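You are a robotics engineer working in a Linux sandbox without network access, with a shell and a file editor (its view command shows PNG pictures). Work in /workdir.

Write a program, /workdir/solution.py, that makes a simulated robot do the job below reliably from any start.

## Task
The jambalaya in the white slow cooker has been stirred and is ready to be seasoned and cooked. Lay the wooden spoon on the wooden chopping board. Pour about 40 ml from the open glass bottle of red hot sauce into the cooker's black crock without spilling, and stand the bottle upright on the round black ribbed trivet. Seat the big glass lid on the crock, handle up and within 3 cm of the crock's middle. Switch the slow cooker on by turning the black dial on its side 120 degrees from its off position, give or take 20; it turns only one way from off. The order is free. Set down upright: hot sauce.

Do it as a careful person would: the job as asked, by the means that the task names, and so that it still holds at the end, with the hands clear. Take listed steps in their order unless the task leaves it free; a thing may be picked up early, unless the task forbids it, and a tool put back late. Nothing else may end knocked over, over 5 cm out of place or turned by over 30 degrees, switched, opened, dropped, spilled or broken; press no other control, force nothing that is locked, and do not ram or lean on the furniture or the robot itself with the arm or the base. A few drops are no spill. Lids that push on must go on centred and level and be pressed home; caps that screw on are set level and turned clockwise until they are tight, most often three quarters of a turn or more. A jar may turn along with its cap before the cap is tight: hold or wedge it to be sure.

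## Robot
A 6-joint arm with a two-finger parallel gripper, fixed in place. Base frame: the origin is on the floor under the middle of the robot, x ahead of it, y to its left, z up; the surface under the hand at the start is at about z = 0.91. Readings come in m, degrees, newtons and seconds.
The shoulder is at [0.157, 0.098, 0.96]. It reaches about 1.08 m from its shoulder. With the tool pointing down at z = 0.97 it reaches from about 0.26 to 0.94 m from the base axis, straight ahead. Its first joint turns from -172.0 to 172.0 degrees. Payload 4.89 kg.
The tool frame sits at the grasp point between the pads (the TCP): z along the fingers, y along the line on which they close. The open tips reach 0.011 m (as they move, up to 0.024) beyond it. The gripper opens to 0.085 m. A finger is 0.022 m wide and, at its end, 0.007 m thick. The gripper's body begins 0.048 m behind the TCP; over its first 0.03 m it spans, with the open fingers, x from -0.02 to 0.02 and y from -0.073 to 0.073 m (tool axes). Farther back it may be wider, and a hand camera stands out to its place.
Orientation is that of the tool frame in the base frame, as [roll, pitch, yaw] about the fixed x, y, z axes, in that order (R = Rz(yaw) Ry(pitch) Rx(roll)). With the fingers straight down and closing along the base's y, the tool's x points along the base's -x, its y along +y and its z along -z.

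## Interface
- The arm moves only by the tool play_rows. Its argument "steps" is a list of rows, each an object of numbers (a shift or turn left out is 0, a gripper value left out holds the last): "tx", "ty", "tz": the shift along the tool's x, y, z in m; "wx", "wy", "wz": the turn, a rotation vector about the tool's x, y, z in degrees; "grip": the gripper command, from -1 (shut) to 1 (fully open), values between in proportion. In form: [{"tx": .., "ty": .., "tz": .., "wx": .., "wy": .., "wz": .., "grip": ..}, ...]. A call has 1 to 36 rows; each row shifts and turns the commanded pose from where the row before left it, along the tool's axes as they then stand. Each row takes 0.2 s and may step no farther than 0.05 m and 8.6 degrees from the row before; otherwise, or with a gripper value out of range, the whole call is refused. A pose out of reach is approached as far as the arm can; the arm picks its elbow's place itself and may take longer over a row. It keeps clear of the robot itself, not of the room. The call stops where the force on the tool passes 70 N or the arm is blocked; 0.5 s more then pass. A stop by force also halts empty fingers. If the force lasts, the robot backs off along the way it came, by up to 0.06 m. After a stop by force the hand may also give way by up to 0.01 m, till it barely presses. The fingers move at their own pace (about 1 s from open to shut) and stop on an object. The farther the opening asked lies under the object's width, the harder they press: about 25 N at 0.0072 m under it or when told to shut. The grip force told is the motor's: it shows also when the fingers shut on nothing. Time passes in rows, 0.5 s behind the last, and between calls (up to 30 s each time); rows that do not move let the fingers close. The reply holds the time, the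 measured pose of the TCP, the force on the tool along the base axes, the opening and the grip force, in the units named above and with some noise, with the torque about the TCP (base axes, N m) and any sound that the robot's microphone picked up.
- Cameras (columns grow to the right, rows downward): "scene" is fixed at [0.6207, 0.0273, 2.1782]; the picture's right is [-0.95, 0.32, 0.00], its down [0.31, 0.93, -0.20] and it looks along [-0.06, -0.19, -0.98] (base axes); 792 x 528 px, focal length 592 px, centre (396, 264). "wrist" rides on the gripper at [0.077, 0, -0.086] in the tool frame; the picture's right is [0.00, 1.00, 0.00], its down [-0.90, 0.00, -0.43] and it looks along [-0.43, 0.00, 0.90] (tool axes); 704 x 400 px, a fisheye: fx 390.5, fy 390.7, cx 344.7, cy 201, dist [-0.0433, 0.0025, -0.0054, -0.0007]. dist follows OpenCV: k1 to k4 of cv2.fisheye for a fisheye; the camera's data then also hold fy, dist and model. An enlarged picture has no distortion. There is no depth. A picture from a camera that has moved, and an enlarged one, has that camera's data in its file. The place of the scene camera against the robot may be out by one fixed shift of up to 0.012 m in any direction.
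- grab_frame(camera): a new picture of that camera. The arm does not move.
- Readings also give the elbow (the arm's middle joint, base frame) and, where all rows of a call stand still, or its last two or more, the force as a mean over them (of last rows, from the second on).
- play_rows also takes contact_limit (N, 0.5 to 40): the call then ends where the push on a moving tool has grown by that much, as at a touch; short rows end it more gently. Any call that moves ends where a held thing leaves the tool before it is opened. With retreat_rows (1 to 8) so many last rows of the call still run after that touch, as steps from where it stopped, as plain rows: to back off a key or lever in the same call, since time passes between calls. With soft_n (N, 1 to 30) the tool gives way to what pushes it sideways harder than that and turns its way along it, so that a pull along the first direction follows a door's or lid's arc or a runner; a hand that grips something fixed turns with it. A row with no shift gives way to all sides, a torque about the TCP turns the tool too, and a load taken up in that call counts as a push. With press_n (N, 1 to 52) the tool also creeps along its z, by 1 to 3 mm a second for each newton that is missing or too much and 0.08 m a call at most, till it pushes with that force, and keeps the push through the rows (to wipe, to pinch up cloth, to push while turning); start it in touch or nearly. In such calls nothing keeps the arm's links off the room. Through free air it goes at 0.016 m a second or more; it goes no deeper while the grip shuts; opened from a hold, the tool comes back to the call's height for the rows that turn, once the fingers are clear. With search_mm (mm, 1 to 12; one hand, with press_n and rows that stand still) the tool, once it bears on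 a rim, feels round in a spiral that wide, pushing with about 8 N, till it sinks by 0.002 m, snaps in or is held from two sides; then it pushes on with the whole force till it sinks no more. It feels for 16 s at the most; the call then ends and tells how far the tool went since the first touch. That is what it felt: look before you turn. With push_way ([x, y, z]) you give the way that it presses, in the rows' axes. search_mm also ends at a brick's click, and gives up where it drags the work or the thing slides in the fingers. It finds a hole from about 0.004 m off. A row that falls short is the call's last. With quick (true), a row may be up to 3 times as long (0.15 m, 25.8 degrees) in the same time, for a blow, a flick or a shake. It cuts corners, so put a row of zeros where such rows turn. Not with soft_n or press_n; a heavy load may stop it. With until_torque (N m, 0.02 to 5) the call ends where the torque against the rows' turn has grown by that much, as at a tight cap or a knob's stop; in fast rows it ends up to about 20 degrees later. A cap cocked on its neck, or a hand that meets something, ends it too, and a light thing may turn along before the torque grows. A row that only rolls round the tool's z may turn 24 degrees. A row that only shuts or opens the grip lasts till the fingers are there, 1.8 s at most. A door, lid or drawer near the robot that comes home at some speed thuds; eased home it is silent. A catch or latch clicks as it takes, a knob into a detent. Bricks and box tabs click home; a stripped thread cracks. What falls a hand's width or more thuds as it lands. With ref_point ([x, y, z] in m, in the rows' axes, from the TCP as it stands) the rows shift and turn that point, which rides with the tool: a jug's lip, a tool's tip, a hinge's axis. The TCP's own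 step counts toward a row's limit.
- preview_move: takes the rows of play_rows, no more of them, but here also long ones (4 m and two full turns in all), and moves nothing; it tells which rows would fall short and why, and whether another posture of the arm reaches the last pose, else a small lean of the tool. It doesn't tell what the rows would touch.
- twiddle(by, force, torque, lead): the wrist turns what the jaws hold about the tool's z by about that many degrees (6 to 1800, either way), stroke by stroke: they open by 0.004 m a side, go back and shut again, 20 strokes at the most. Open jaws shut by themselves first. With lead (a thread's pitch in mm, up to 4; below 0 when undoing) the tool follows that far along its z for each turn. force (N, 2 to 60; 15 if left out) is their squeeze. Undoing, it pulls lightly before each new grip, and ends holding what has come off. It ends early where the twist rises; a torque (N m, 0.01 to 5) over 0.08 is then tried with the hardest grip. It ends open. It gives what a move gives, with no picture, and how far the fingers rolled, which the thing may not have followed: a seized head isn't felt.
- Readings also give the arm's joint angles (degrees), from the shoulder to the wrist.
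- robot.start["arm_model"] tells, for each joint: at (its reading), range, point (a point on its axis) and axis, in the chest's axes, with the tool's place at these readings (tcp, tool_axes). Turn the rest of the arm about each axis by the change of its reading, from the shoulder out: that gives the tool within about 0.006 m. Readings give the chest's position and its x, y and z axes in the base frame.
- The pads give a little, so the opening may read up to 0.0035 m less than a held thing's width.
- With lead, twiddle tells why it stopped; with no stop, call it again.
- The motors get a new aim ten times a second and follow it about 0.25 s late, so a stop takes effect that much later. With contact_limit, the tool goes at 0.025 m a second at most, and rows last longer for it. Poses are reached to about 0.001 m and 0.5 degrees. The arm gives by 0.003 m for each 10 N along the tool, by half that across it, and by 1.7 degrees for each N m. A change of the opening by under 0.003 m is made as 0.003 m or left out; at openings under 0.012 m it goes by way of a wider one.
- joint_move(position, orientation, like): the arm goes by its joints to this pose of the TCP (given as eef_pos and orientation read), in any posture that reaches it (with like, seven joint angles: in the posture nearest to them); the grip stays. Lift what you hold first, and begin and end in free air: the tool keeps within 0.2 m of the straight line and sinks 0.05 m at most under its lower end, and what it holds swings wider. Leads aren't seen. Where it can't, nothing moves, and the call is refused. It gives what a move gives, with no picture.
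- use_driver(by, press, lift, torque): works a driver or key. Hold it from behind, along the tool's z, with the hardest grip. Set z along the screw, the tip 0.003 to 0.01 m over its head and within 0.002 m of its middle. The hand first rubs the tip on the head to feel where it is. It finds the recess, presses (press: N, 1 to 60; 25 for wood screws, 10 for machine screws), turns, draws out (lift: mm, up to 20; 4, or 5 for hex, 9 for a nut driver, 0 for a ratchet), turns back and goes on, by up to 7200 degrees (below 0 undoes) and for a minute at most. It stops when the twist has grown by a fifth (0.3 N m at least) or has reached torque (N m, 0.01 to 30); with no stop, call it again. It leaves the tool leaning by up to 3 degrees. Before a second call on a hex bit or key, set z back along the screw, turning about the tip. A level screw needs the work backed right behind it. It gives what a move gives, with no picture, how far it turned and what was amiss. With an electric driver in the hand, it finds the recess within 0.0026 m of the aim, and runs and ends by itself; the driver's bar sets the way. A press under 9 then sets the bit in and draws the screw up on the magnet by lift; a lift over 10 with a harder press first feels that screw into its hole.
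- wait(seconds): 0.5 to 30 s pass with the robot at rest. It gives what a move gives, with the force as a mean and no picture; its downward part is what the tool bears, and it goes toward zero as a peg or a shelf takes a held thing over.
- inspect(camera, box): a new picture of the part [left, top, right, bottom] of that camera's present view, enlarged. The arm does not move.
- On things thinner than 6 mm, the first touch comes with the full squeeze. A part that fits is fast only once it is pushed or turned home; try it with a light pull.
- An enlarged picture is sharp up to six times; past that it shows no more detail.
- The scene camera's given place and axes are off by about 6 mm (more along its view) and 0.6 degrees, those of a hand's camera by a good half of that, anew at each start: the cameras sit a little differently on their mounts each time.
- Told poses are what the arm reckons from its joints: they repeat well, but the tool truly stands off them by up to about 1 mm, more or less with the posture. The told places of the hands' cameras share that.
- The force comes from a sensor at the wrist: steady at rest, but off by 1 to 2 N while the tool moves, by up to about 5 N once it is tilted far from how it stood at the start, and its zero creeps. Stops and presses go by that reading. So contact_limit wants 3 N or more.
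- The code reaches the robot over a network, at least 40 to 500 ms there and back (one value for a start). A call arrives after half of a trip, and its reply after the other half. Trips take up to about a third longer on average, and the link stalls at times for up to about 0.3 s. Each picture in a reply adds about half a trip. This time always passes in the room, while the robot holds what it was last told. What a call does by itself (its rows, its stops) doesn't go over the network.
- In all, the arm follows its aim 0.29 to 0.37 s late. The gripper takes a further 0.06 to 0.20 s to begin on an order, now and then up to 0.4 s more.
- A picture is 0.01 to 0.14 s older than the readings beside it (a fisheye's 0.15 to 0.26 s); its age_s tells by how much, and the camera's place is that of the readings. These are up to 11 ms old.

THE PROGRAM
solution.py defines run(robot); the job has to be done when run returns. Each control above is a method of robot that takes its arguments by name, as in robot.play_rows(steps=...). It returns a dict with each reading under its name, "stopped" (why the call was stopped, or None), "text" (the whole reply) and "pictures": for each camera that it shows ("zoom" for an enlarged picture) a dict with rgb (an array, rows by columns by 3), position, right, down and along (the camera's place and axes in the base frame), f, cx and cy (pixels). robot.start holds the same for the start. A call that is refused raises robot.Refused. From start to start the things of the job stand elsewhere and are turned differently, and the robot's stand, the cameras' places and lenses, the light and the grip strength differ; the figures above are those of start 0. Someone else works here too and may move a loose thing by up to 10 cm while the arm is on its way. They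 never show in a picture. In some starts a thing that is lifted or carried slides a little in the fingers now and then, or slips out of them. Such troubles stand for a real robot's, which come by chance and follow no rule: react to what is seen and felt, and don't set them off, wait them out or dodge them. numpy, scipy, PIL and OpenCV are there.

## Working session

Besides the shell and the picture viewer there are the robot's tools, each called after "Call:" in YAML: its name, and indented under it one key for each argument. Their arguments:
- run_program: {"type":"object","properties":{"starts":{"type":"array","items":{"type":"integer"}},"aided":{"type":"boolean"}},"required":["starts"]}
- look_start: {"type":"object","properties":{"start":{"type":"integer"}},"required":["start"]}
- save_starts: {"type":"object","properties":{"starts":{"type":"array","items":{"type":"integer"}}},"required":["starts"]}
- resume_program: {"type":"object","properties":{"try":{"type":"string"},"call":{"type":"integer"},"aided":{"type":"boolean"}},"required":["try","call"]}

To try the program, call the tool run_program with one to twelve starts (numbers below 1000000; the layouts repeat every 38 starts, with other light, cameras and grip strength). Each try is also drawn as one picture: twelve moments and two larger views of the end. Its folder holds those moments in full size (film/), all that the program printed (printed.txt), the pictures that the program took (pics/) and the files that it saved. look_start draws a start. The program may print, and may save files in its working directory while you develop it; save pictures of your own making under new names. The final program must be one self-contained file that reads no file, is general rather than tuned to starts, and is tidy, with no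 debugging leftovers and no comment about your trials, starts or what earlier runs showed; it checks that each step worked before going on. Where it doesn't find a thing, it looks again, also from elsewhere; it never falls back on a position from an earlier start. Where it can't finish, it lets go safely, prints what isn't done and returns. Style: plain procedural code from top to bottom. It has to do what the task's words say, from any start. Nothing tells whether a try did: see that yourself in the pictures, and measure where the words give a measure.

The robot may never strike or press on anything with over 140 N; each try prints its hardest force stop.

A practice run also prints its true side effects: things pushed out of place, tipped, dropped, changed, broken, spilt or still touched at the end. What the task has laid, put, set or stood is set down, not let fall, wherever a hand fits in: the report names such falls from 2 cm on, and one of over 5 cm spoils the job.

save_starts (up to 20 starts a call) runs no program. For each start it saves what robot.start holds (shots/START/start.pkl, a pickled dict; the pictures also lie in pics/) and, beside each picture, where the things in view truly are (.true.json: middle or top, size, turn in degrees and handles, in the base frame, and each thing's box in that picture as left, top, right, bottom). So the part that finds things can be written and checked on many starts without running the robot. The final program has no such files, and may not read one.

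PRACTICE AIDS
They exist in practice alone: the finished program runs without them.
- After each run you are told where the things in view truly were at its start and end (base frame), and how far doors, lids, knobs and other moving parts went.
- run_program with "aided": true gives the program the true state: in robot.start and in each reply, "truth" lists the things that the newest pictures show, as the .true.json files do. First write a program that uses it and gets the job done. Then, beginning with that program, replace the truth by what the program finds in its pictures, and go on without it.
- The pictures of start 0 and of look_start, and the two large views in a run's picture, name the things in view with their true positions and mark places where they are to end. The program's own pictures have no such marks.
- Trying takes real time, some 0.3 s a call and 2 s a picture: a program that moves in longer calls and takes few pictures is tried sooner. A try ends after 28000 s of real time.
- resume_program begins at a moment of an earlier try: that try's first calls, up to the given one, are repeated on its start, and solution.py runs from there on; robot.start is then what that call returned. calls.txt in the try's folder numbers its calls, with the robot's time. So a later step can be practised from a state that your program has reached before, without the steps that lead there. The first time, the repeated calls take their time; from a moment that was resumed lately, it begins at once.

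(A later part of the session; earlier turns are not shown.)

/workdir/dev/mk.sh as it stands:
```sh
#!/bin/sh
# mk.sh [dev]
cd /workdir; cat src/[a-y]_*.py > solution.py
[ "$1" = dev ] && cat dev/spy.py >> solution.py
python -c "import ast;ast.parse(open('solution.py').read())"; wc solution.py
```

View /workdir/view/a.png

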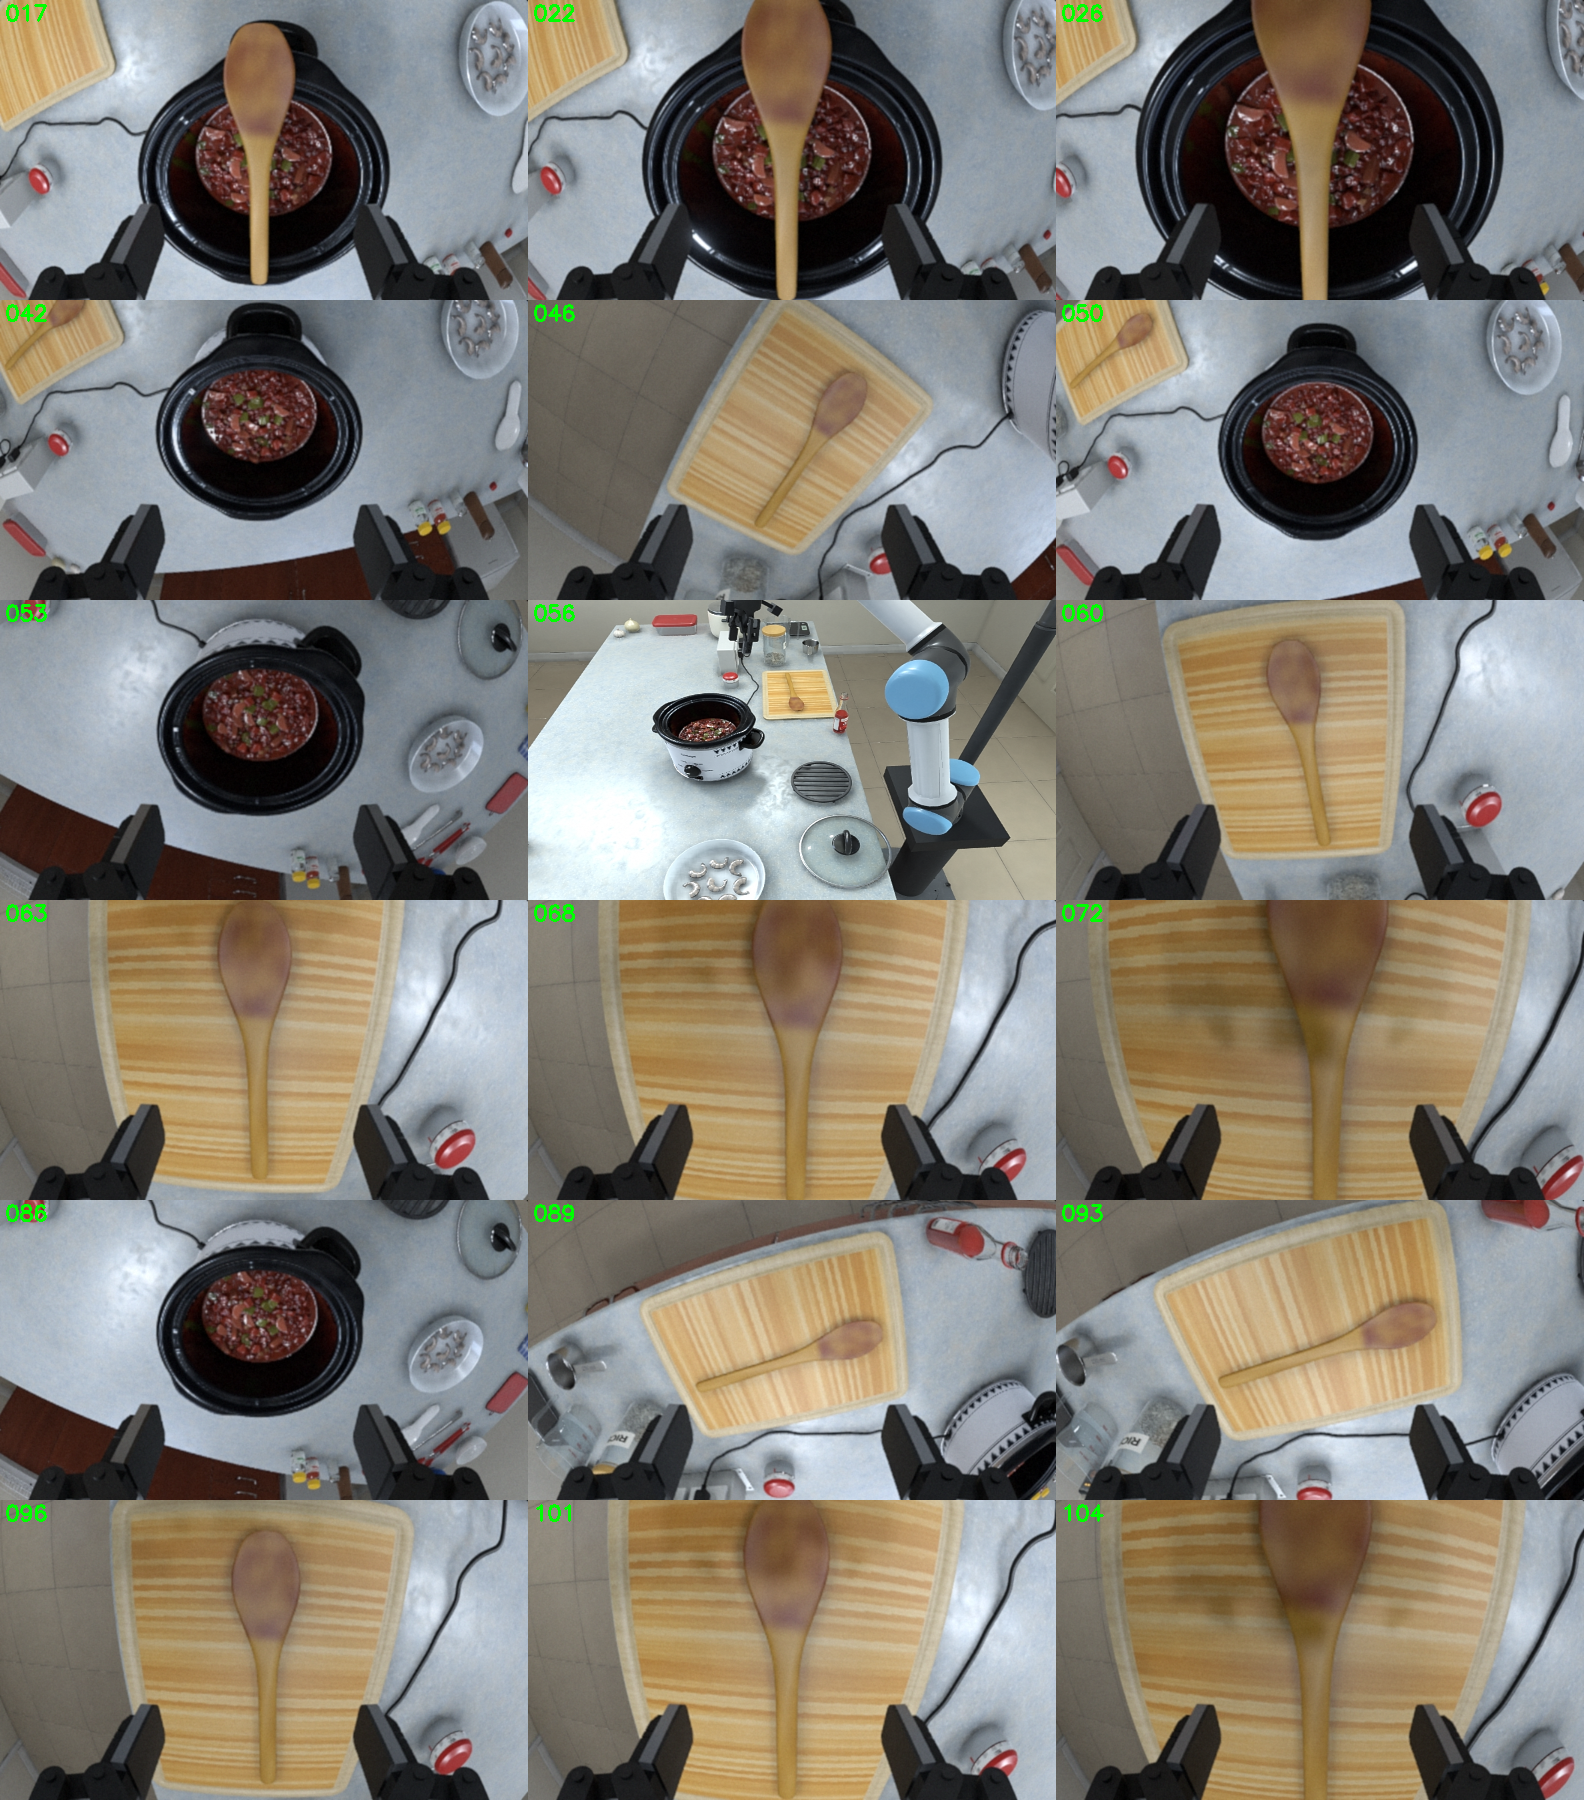

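```bash
cd /workdir && cp solution.py /tmp/solution_029.py && cp -r src /tmp/src_029 && dev/mk.sh dev && cat >> solution.py <<'EOF'
def season(job): pass
def cover(job): pass
def switch_on(job): pass
_follow=follow
def follow(job,poses,**o):
    try: return _follow(job,poses,**o)
    finally:
        if job.holding:
            t=SPY.T['spoon']; print('   follow',len(poses),job.now['eef_pos'],job.now['opening'],job.now['gripper_force'],t['centre'],t.get('tilt'),t.get('foot_top_z'),job.now['text'][:200] if job.now['stopped'] else '')
EOF
```

```text
 1253  7605 60624 solution.py
```

Call:
run_program:
  starts: [67]
  aided: true

```text
start 67: the program ran to its end; ended at 62 s after 33 calls; force stops 0; side effects: none; picture: runs/030_start67/film.png
truly, at the start (base frame, m): bamboo spoon middle [0.73, -0.2, 1.113], turned 165.0 degrees; chopping board top [0.45, -0.59, 0.92], turned -93.0 degrees; hot sauce bottle middle [0.326, -0.323, 1.001], turned -141.0 degrees; stoneware crock middle [0.75, -0.2, 1.043], turned 161.0 degrees; trivet top [0.423, -0.055, 0.928], turned -5.0 degrees; glass lid middle [0.394, 0.193, 0.949], turned 88.0 degrees; crock rim top [0.75, -0.2, 1.097], turned -90.0 degrees; heat dial middle [0.793, -0.074, 0.978], turned to 0.0 degrees (shut 0.0, open 180.0)
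truly, at the end (base frame, m): bamboo spoon middle [0.456, -0.579, 0.925], turned 90.0 degrees; chopping board top [0.45, -0.59, 0.92], turned -93.0 degrees; hot sauce bottle middle [0.326, -0.323, 1.001], turned -141.0 degrees; stoneware crock middle [0.75, -0.2, 1.043], turned 161.0 degrees; trivet top [0.423, -0.055, 0.928], turned -5.0 degrees; glass lid middle [0.394, 0.193, 0.949], turned 88.0 degrees; crock rim top [0.75, -0.2, 1.097], turned -90.0 degrees; heat dial middle [0.793, -0.074, 0.978], turned to 0.0 degrees (shut 0.0, open 180.0); bamboo chopping board middle [0.45, -0.59, 0.915], turned -90.0 degrees; slow cooker cord middle [0.651, -0.585, 0.924]; lid middle [0.53, -0.88, 1.077], turned -90.0 degrees; kitchen timer's dial middle [0.715, -0.67, 0.958], turned to 0.0 degrees (shut 0.0, open 355.0); kitchen timer middle [0.715, -0.67, 0.927], turned -90.0 degrees; rice jar middle [0.53, -0.88, 0.992], turned -90.0 degrees; slow cooker plug middle [0.683, -0.812, 1.0], turned -90.0 degrees
truly, parts that move: heat dial turns from 0 (shut) to 180 (open) degrees: 0 at the start, 0 to 0 on the way, 0 at the end; kitchen timer's dial turns from 0 (shut) to 355 (open) degrees: 0 at the start, 0 to 0 on the way, 0 at the end
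6 spot crock (hold None) off 0.014 0.71 0.71 0.70 seen 0.98 err along 1.1 side 1.0 yaw -4.2
9 spot board (hold None) off 0.016 0.65 0.33 0.32 seen 0.92 err along -5.3 side 9.1 yaw 2.2
12 spot spoon (hold None) off 0.02 0.87 0.57 0.50 seen 1.00 err along 1.5 side 0.5 yaw -0.2
15 spot spoon (hold None) off 0.001 0.88 0.63 0.48 seen 1.00 err along 2.3 side 0.7 yaw -0.2
19 spot spoon (hold None) off 0.003 0.82 0.65 0.57 seen 0.90 err along 5.1 side 0.3 yaw 0.2
22 spot spoon (hold None) off 0.004 0.68 0.60 0.55 seen 0.70 err along 6.4 side -0.7 yaw 0.6
   follow 14 [0.7132, -0.1948, 1.2061] 0.0256 21.0 [0.73, -0.199, 1.193] 0 [1.189, 1.197] 
26 took spoon width 0.0256 force 21.0 mount [1.781 0.    1.286] 0.71
   follow 34 [0.4555, -0.5614, 0.9968] 0.0256 20.5 [0.456, -0.579, 0.984] 0 [0.979, 0.988] 
   .. call 27 lower<put<lay_spoon tcp [ 0.455 -0.562  0.945] stopped in row 15: the force on the tool changed by as much as was ask [-0.6, -0.3, 0.8] 0.0256
   follow 17 [0.4552, -0.5618, 0.9445] 0.0256 21.1 [0.456, -0.579, 0.931] 0 [0.927, 0.936] time_s: 52.4
eef_pos: [0.4552, -0.5618, 0.9445]
orientation: [-179.8, 0.1, 89.3]
ft_force: [-0.6, -0.3, 0.8]
moment: [0.0, -0.05, -0.01]
opening: 0.0256
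gripper_force: 21.1
joint angles: [-66.0, 29.5,
31 put t= 58.2
34 spot spoon (hold None) off 0.004 0.73 0.46 0.46 seen 1.00 err along 4.8 side -4.0 yaw 0.0
34 spot board (hold None) off 0.002 0.59 0.35 0.29 seen 0.81 err along -3.2 side 9.5 yaw 2.0
Done. 0 ml were poured.
```

```bash
cd /workdir && dev/mk.sh && cmp solution.py /tmp/solution_029.py && echo same && wc -l solution.py && cat solution.py | sed -n 1,420p
```

```text
 1175  7261 55491 solution.py
same
1175 solution.py
"""Season and start the slow cooker: spoon onto the board, 40 ml of hot sauce into the crock,
bottle onto the trivet, lid onto the crock, dial to 120 degrees.

Things are found by fitting their known shapes to the pictures. Moves are checked against a model of the arm.
Lengths are in metres, angles in degrees, volumes in ml. A pose is a pair (position, rotation).
Balls are rows of (x, y, z, radius). What the program knows at any time is kept in `job`, set up in run().
"""
from itertools import cycle, product
from types import SimpleNamespace

import cv2
import numpy as np
from scipy import ndimage
from scipy.spatial.transform import Rotation

DOSE, DOSE_SLACK = 40, 3
DIAL_TURN, DIAL_SLACK = 120, 12

UP = np.array([0.0, 0.0, 1.0])
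COUNTER = 0.91

# The arm and its hand.
SHOULDER = np.array([0.06, 0.0, 0.96])
UPPER_ARM, FOREARM, WRIST_SIDE, WRIST_LINK, HAND = 0.425, 0.392, 0.134, 0.1, 0.242
JOINT_RANGE = np.array([[-170, 170], [-95, 112], [2, 164], [-66, 273], [0, 170], [-175, 175]])
MAST_FOOT, MAST_HEAD = np.array([-0.09, -0.185, 0.8]), np.array([0.0, -0.185, 1.56])
FULL_OPENING = 0.085
CAMERA_PLACE, CAMERA_PITCH = np.array([0.077, 0.0, -0.086]), 25.5
HAND_BALLS = np.array([[0.08, 0, -0.09, 0.022], [-0.045, 0, -0.095, 0.022], [0, 0, -0.07, 0.03],
                       [0, 0.05, -0.06, 0.024], [0, -0.05, -0.06, 0.024]])
FINGER_BALLS = np.array([[0, 0.04, 0, 0.02], [0, -0.04, 0, 0.02]])

# The things, with heights above the counter.
CROCK_RADIUS, CROCK_TOP, LID_SEAT = 0.135, 0.2, 0.187
COOKER_RADIUS, DIAL_HEIGHT, DIAL_RADIUS = 0.127, 0.068, 0.0225
BOARD_LENGTH, BOARD_WIDTH, BOARD_TOP = 0.37, 0.27, 0.01
TRIVET_RADIUS, TRIVET_TOP = 0.09, 0.018
LID_RADIUS = 0.115
BOTTLE_RADIUS, BOTTLE_HEIGHT, BOTTLE_GRASP = 0.0225, 0.183, 0.083
BOTTLE_BORE = np.array([[0.004, 0.0195], [0.1, 0.0195], [0.133, 0.008], [BOTTLE_HEIGHT, 0.008]])  # height, radius
GLASS_LENS = np.array([1.05, 1.05, 1])  # Through the curved glass, the bore looks wider than it is.
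BOTTLE_SWINGS = (60, 50, 70, 40, 80, 90, 100, 30, 110, 120)  # Where the hand comes from, against the arm's bearing.
ML_PER_DEGREE = 10  # About what one more degree of tilt lets out.
GRIP_WIDTHS = {"spoon": (0.004, 0.034), "bottle": (0.042, 0.048), "lid": (0.009, 0.02)}


class Failed(Exception):
    """A step could not be done."""


class NoRoom(Failed):
    """The arm cannot get to a pose."""


# ---------------------------------------------------------------- geometry

def unit(v):
    return np.asarray(v, float) / np.linalg.norm(v)


def heading(angle):
    a = np.radians(angle)
    return np.stack([np.cos(a), np.sin(a), np.zeros_like(a)], -1)


def angle_of(v):
    return np.degrees(np.arctan2(v[1], v[0]))


def bearing(point):
    """The direction from the arm's first axis to a point."""
    return angle_of(point - SHOULDER)


def wrap(angle, period=360):
    return (angle + period / 2) % period - period / 2


def turn(axis, angle):
    return Rotation.from_rotvec(np.multiply.outer(angle, unit(axis)), degrees=True).as_matrix()


def turn_between(a, b):
    """The rotation vector, in base axes, that takes rotation a to rotation b."""
    return Rotation.from_matrix(b @ a.T).as_rotvec(degrees=True)


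def axes(z, x):
    z = unit(z)
    x = unit(x - (x @ z) * z)
    return np.column_stack([x, np.cross(z, x), z])


def pointing(direction, dip):
    """The tool pointing along a compass direction and down by dip, its camera below or behind."""
    return turn(UP, direction) @ turn([0, 1, 0], 90 + dip)


def shifted(pose, shift):
    return pose[0] + shift, pose[1]


def drawn_back(pose, distance):
    return shifted(pose, -distance * pose[1][:, 2])


def compose(pose, inner):
    return pose[0] + pose[1] @ inner[0], pose[1] @ inner[1]


def inverse(pose):
    return -pose[1].T @ pose[0], pose[1].T


def standing(place, yaw=0.0):
    """The pose of an upright thing."""
    return np.asarray(place, float), turn(UP, yaw)


def apart(a, b):
    return np.hypot(*(a[:2] - b[:2]))


def on_crock(place):
    return place[2] > COUNTER + CROCK_TOP / 2


# ---------------------------------------------------------------- the arm's model

def arm_links(q):
    """The tool's pose at joint angles q, and the points and axes along the arm."""
    a = np.radians(q)
    out, side = heading(q[0]), heading(q[0] + 90)
    wrist_lean = a[1] + a[2] - a[3] + np.pi / 2
    upper, fore, link, ahead = (np.sin(lean) * out + np.cos(lean) * UP for lean in
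                                (a[1], a[1] + a[2], wrist_lean, wrist_lean + np.pi / 2))
    elbow = SHOULDER + UPPER_ARM * upper
    wrist1 = elbow + FOREARM * fore
    wrist2 = wrist1 + WRIST_SIDE * side
    wrist3 = wrist2 + WRIST_LINK * link
    z = ahead * np.sin(a[4]) + side * np.cos(a[4])
    x = -link * np.cos(a[5]) - np.cross(z, link) * np.sin(a[5])
    return (wrist3 + HAND * z, axes(z, x)), (elbow, wrist1, wrist2, wrist3, side, link)


def joints_for(pose):
    """The joint angles, elbow up, that give this pose; None if it is out of reach."""
    x, z = pose[1][:, 0], pose[1][:, 2]
    wrist = pose[0] - HAND * z - SHOULDER
    radius = np.hypot(wrist[0], wrist[1])
    if radius <= WRIST_SIDE:
        return None
    q1 = angle_of(wrist) - np.degrees(np.arcsin(WRIST_SIDE / radius))
    out, side = heading(q1), heading(q1 + 90)
    link = unit(np.cross(z, side))
    far, high = (wrist - WRIST_LINK * link) @ out, (wrist - WRIST_LINK * link)[2]
    bend = (far ** 2 + high ** 2 - UPPER_ARM ** 2 - FOREARM ** 2) / (2 * UPPER_ARM * FOREARM)
    if abs(bend) > 1:
        return None
    q3 = np.arccos(bend)
    q2 = np.arctan2(far, high) - np.arctan2(FOREARM * np.sin(q3), UPPER_ARM + FOREARM * bend)
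    q4 = q2 + q3 + np.pi / 2 - np.arctan2(link @ out, link[2])
    q6 = np.arctan2(np.cross(-link, x) @ z, -link @ x)
    q = np.array([q1, *np.degrees([q2, q3, q4, np.arccos(z @ side), q6])])
    q[3] = wrap(q[3] - 104) + 104
    return q


def balls_at(points, radius):
    return np.column_stack([points, np.full(len(points), radius)])


def balls_along(a, b, radius, count=6):
    return balls_at(np.linspace(a, b, count), radius)


def balls_carried(pose, balls):
    return np.column_stack([pose[0] + balls[:, :3] @ pose[1].T, balls[:, 3]])


def gap_to_rod(balls, a, b, radius):
    along = np.clip((balls[:, :3] - a) @ (b - a) / ((b - a) @ (b - a)), 0, 1)
    return (np.linalg.norm(balls[:, :3] - a - along[:, None] * (b - a), axis=1) - balls[:, 3]).min() - radius


def gap_to_post(balls, place, radius, top):
    beside = np.hypot(*(balls[:, :2] - place[:2]).T) - radius
    above = balls[:, 2] - place[2] - top
    outside = np.hypot(np.maximum(beside, 0), np.maximum(above, 0))
    return (outside + np.minimum(np.maximum(beside, above), 0) - balls[:, 3]).min()


def obstacles(job, without=()):
    """The known things as upright posts: (place, radius, height)."""
    posts = {"crock": [(0, CROCK_RADIUS, CROCK_TOP), (0.13, 0.045, CROCK_TOP), (-0.13, 0.045, CROCK_TOP)],
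             "bottle": [(0, BOTTLE_RADIUS, 0.12), (0, 0.014, BOTTLE_HEIGHT)],
             "lid": [(0, LID_RADIUS, 0.02), (0, 0.035, 0.08)],
             "trivet": [(0, TRIVET_RADIUS, TRIVET_TOP)], "board": [(0, 0.18, BOARD_TOP)]}
    return [(place + along * rotation[:, 0], radius, top) for name, (place, rotation) in job.things.items()
            if name != job.holding and name not in without for along, radius, top in posts.get(name, [])]


def clearance(job, q, without=(), tips=True):
    """The least room left at joint angles q: to the things, the counter and the arm itself.
    Nearness to the end of a joint's range counts too, 3 degrees as 0.01 m.
    With tips False, the fingers and their load are meant to be close to things."""
    if q is None:
        return -1.0
    (tcp, rotation), (elbow, wrist1, wrist2, wrist3, side, link) = arm_links(q)
    z = rotation[:, 2]
    wrist = np.vstack([balls_along(wrist1 - 0.025 * side, wrist2, 0.043),
                       balls_along(wrist2 - 0.025 * link, wrist3, 0.043),
                       balls_along(wrist3 - 0.025 * z, tcp - 0.11 * z, 0.041)])
    hand = balls_carried((tcp, rotation), np.vstack([HAND_BALLS, FINGER_BALLS, job.load]))
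    outer = np.vstack([wrist, hand])
    exposed = np.vstack([balls_along(elbow, wrist1, 0.043, 12), wrist, hand if tips else hand[:len(HAND_BALLS)]])
    gaps = [gap_to_rod(outer, SHOULDER + 0.138 * side, elbow + 0.138 * side, 0.06),
            gap_to_rod(outer, SHOULDER - 0.2 * UP, SHOULDER + 0.02 * UP, 0.07),
            gap_to_rod(hand, elbow, wrist1, 0.043), (exposed[:, 2] - exposed[:, 3]).min() - COUNTER,
            gap_to_rod(exposed, MAST_FOOT, MAST_FOOT + 0.8 * UP, 0.035),
            gap_to_rod(exposed, MAST_HEAD - 0.08 * heading(90), MAST_HEAD + 0.08 * heading(90), 0.09),
            min((q - JOINT_RANGE[:, 0]).min(), (JOINT_RANGE[:, 1] - q).min(), q[2] - 12, q[4] - 12) / 300]
    return min(gaps + [gap_to_post(exposed, *post) for post in obstacles(job, without)])


def roomiest(job, options, enough=0.03, least=0.005, **how):
    """Of some options, each a list of poses, the first with enough room, or else the roomiest."""
    best, most = None, least
    for poses in options:
        room = min(clearance(job, joints_for(pose), **how) for pose in poses)
        if room >= enough:
            return poses
        if room > most:
            best, most = poses, room
    if best is None:
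        raise NoRoom("the arm has no room there")
    return best


# ---------------------------------------------------------------- moving

def tool_pose(job):
    return np.array(job.now["eef_pos"]), Rotation.from_euler("xyz", job.now["orientation"], degrees=True).as_matrix()


def straight(a, b, step=0.025, swing=5.0):
    spin = turn_between(a[1], b[1])
    count = int(np.ceil(max(np.linalg.norm(b[0] - a[0]) / step, np.linalg.norm(spin) / swing, 1)))
    return [(a[0] + (b[0] - a[0]) * s, Rotation.from_rotvec(spin * s, degrees=True).as_matrix() @ a[1])
            for s in np.arange(1, count + 1) / count]


def rows_through(poses):
    """The rows, each in the tool's own axes, that lead from the first pose through the others."""
    fine = poses[:1]
    for pose in poses[1:]:
        fine += straight(fine[-1], pose, 0.049, 8.4)
    steps = ([*a[1].T @ (b[0] - a[0]), *a[1].T @ turn_between(a[1], b[1])] for a, b in zip(fine, fine[1:]))
    return [dict(zip(("tx", "ty", "tz", "wx", "wy", "wz"), map(float, step))) for step in steps]


def well_held(job):
    least, most = GRIP_WIDTHS[job.holding]
    return least < job.now["opening"] < most


def follow(job, poses, **options):
    """Take the tool through poses. Returns why it did not get to the last, or None."""
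    rows, held = rows_through([tool_pose(job)] + poses), job.holding and well_held(job)
    for first in range(0, len(rows), 36):
        job.now = job.robot.play_rows(steps=rows[first:first + 36], **options)
        if held and not well_held(job):
            raise Failed(f"the {job.holding} slipped")
        if job.now["stopped"]:
            return job.now["stopped"]
    return "out of reach" if np.linalg.norm(tool_pose(job)[0] - poses[-1][0]) > 0.015 else None


def move(job, pose, step=0.025, swing=5.0, **options):
    return follow(job, straight(tool_pose(job), pose, step, swing), **options)


def pause(job, seconds=0.5):
    job.now = job.robot.wait(seconds=seconds)


def set_opening(job, width):
    grip = float(np.clip(2 * width / FULL_OPENING - 1, -1, 1))
    job.now = job.robot.play_rows(steps=[{"grip": grip}, {}])


def joint_route(stations, step):
    """Joint angles from station to station, in steps no longer than about step at the tool."""
    route = []
    for a, b in zip(stations, stations[1:]):
        poses = [arm_links(q)[0] for q in np.linspace(a, b, 9)]
        length = 8 * max(max(np.linalg.norm(d[0] - c[0]), np.linalg.norm(turn_between(c[1], d[1])) / 200)
                         for c, d in zip(poses, poses[1:]))
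        count = int(np.ceil(max(length, np.abs(b - a).max() / 240, step) / step))
        route += list(np.linspace(a, b, count + 1)[1:])
    return route


def level_route(stations, step):
    """Poses from station to station, swung round the arm's first axis so that a load stays level."""
    route = []
    for a, b in zip(stations, stations[1:]):
        radii = np.array([apart(a[0], SHOULDER), apart(b[0], SHOULDER)])
        sweep = bearing(b[0]) - bearing(a[0])
        own = turn_between(a[1], turn(UP, -sweep) @ b[1])
        length = np.linalg.norm([np.radians(sweep) * radii.max(), radii[1] - radii[0], b[0][2] - a[0][2]])
        count = int(np.ceil(max(length, (np.linalg.norm(own) + abs(sweep)) / 200, step) / step))
        for s in np.arange(1, count + 1) / count:
            place = SHOULDER + heading(bearing(a[0]) + s * sweep) * (radii[0] + s * (radii[1] - radii[0]))
            place[2] = a[0][2] + s * (b[0][2] - a[0][2])
            route.append((place, turn(UP, s * sweep) @ Rotation.from_rotvec(s * own, degrees=True).as_matrix() @ a[1]))
    return route


def raised(pose, height, inward):
    """The pose brought up to a height and drawn in toward the arm's first axis."""
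    radius = apart(pose[0], SHOULDER)
    shift = heading(bearing(pose[0])) * (np.clip(radius, 0.55 - inward, 0.55 + inward) - radius)
    return shifted(pose, shift + UP * max(height - pose[0][2], 0))


def travel(job, goal):
    """Go to a pose through free air, clear of everything known, and high above the counter if it is far."""
    start = tool_pose(job)
    at_ends = min(clearance(job, joints_for(start)), clearance(job, joints_for(goal)))
    options = [[start, raised(start, height, inward), raised(goal, height, inward), goal]
               for height in COUNTER + np.array([0.27, 0.34, 0.42]) for inward in (0.4, 0.15, 0.05)]
    options.insert(0 if apart(start[0], goal[0]) < 0.15 else len(options), [start, goal])
    best, most = None, min(at_ends - 0.005, 0.005)
    for stations in options:
        if job.holding:
            poses = level_route(stations, 0.02)
            route = [joints_for(pose) for pose in poses]
        elif all(joints_for(pose) is not None for pose in stations):
            route = joint_route([joints_for(pose) for pose in stations], 0.035)
            poses = [arm_links(q)[0] for q in route]
        else:
            continue
        route.insert(0, joints_for(start))
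        if any(q is None for q in route) or np.abs(np.diff(route, axis=0)).max() > 30:
            continue
        room = min(clearance(job, q) for q in route)
        if room > most:
            best, most = poses, room
        if room >= min(at_ends - 0.002, 0.04):
            break
    if best is None:
        raise NoRoom("there is no clear way for the arm")
    stop = follow(job, best)
    if stop:
        raise (Failed if job.now["stopped"] else NoRoom)(f"the arm did not get through ({stop})")


# ---------------------------------------------------------------- pictures

def project(picture, points):
    """The pixel places of points in the base frame; NaN for points behind the camera."""
    offset = np.asarray(points) - picture["position"]
    x, y, z = offset @ picture["right"], offset @ picture["down"], offset @ picture["along"]
    scale = 1 / np.where(z > 0.01, z, np.nan)
    if picture.get("model") == "fisheye":
        radius = np.hypot(x, y) + 1e-9
        angle = np.arctan(radius * scale)
        scale = angle * np.polyval([*picture["dist"][::-1], 1], angle ** 2) / radius
    return np.stack([picture["cx"] + picture["f"] * x * scale - 0.5,
                     picture["cy"] + picture.get("fy", picture["f"]) * y * scale - 0.5], -1)


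def robot_balls(job):
    """Balls that cover the robot as it stands, its fingers and what they hold."""
    (tcp, rotation), (elbow, wrist1, wrist2, wrist3, side, link) = arm_links(np.delete(job.now["joint angles"], 2))
    pad = job.now["opening"] / 2 + 0.007
    hand = [job.load, HAND_BALLS]
    for sign in (1, -1):
        hand += [balls_along([0, sign * pad, 0.022 - 0.27 * pad], [0, sign * (pad + 0.004), -0.03], 0.0145, 8),
                 balls_along([0, sign * (pad + 0.008), -0.03], [0, sign * 0.055, -0.06], 0.019)]
    return np.vstack([balls_carried((tcp, rotation), np.vstack(hand)),
                      [[0, 0, 0.74, 0.22]], balls_along(SHOULDER - 0.15 * UP, SHOULDER, 0.085),
                      balls_along(SHOULDER, SHOULDER + 0.15 * side, 0.08),
                      balls_along(SHOULDER + 0.138 * side, elbow + 0.138 * side, 0.06, 12),
                      balls_along(elbow + 0.15 * side, elbow, 0.075), balls_along(elbow, wrist1, 0.05, 12),
                      balls_along(wrist1 - 0.025 * side, wrist2, 0.052),
                      balls_along(wrist2 - 0.025 * link, wrist3, 0.052),
                      balls_along(wrist3 - 0.025 * rotation[:, 2], tcp - 0.11 * rotation[:, 2], 0.05),
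                      balls_along(MAST_FOOT, MAST_FOOT + 0.8 * UP, 0.04, 25),
                      balls_along(MAST_HEAD - 0.08 * heading(90), MAST_HEAD + 0.08 * heading(90), 0.09)])


def masked(picture, balls):
    """The picture with the given balls blanked out of its maps."""
    hidden = np.zeros(picture["rgb"].shape[:2], np.uint8)
    distances = np.linalg.norm(balls[:, :3] - picture["position"], axis=1)
    for (u, v), distance, radius in zip(project(picture, balls[:, :3]), distances, balls[:, 3]):
        if distance > 1.3 * radius and abs(u) + abs(v) < 5000:
            cv2.circle(hidden, (int(u), int(v)), int(picture["f"] * np.arcsin(radius / distance)), 1, -1)
    maps = {name: np.where(hidden, np.float32("nan"), values) for name, values in picture["maps"].items()}
    return {**picture, "maps": maps}


def with_maps(picture):
    """The picture with maps of how dark, wooden and red each pixel is beside the pale counter, from -1 to 1.
    The other maps are for comparing two places: by great or slight differences of brightness, by colour, by edges."""
    rgb = cv2.GaussianBlur(picture["rgb"].astype(np.float32), (0, 0), 0.7)
    paleness = 2 * rgb.min(axis=2) - rgb.max(axis=2)
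    pale = np.median(rgb[paleness >= 0.65 * np.percentile(paleness.clip(0), 97)], axis=0)
    r, g, b = np.moveaxis(np.log((rgb + 4) / (pale + 4)), 2, 0)
    light = (r + g + b) / 3
    maps = {"dark": cv2.morphologyEx((np.log(0.52) - light) / 0.45, cv2.MORPH_CLOSE, np.ones((5, 5))),
            "wood": np.minimum(np.minimum(g - b - 0.22, 0.45 + g - b - 1.2 * (r - g)) / 0.13, (r - np.log(0.3)) / 0.3),
            "red": (r - g - np.maximum(g - b, 0) - 0.2) / 0.2}
    maps = {name: np.clip(values, -1, 1) for name, values in maps.items()}
    maps["red"][ndimage.binary_erosion(ndimage.binary_fill_holes(maps["red"] > 0))] = 1  # Print on a label counts too.
    maps.update(shade=-light / 0.4, dim=-(r + g) / 0.16, stain=(r - 2 * g + b) / 0.1, tint=r - (g + b) / 2,
                edge=cv2.morphologyEx(light, cv2.MORPH_GRADIENT, np.ones((3, 3))) / 0.2)
    return {**picture, "maps": maps}
```

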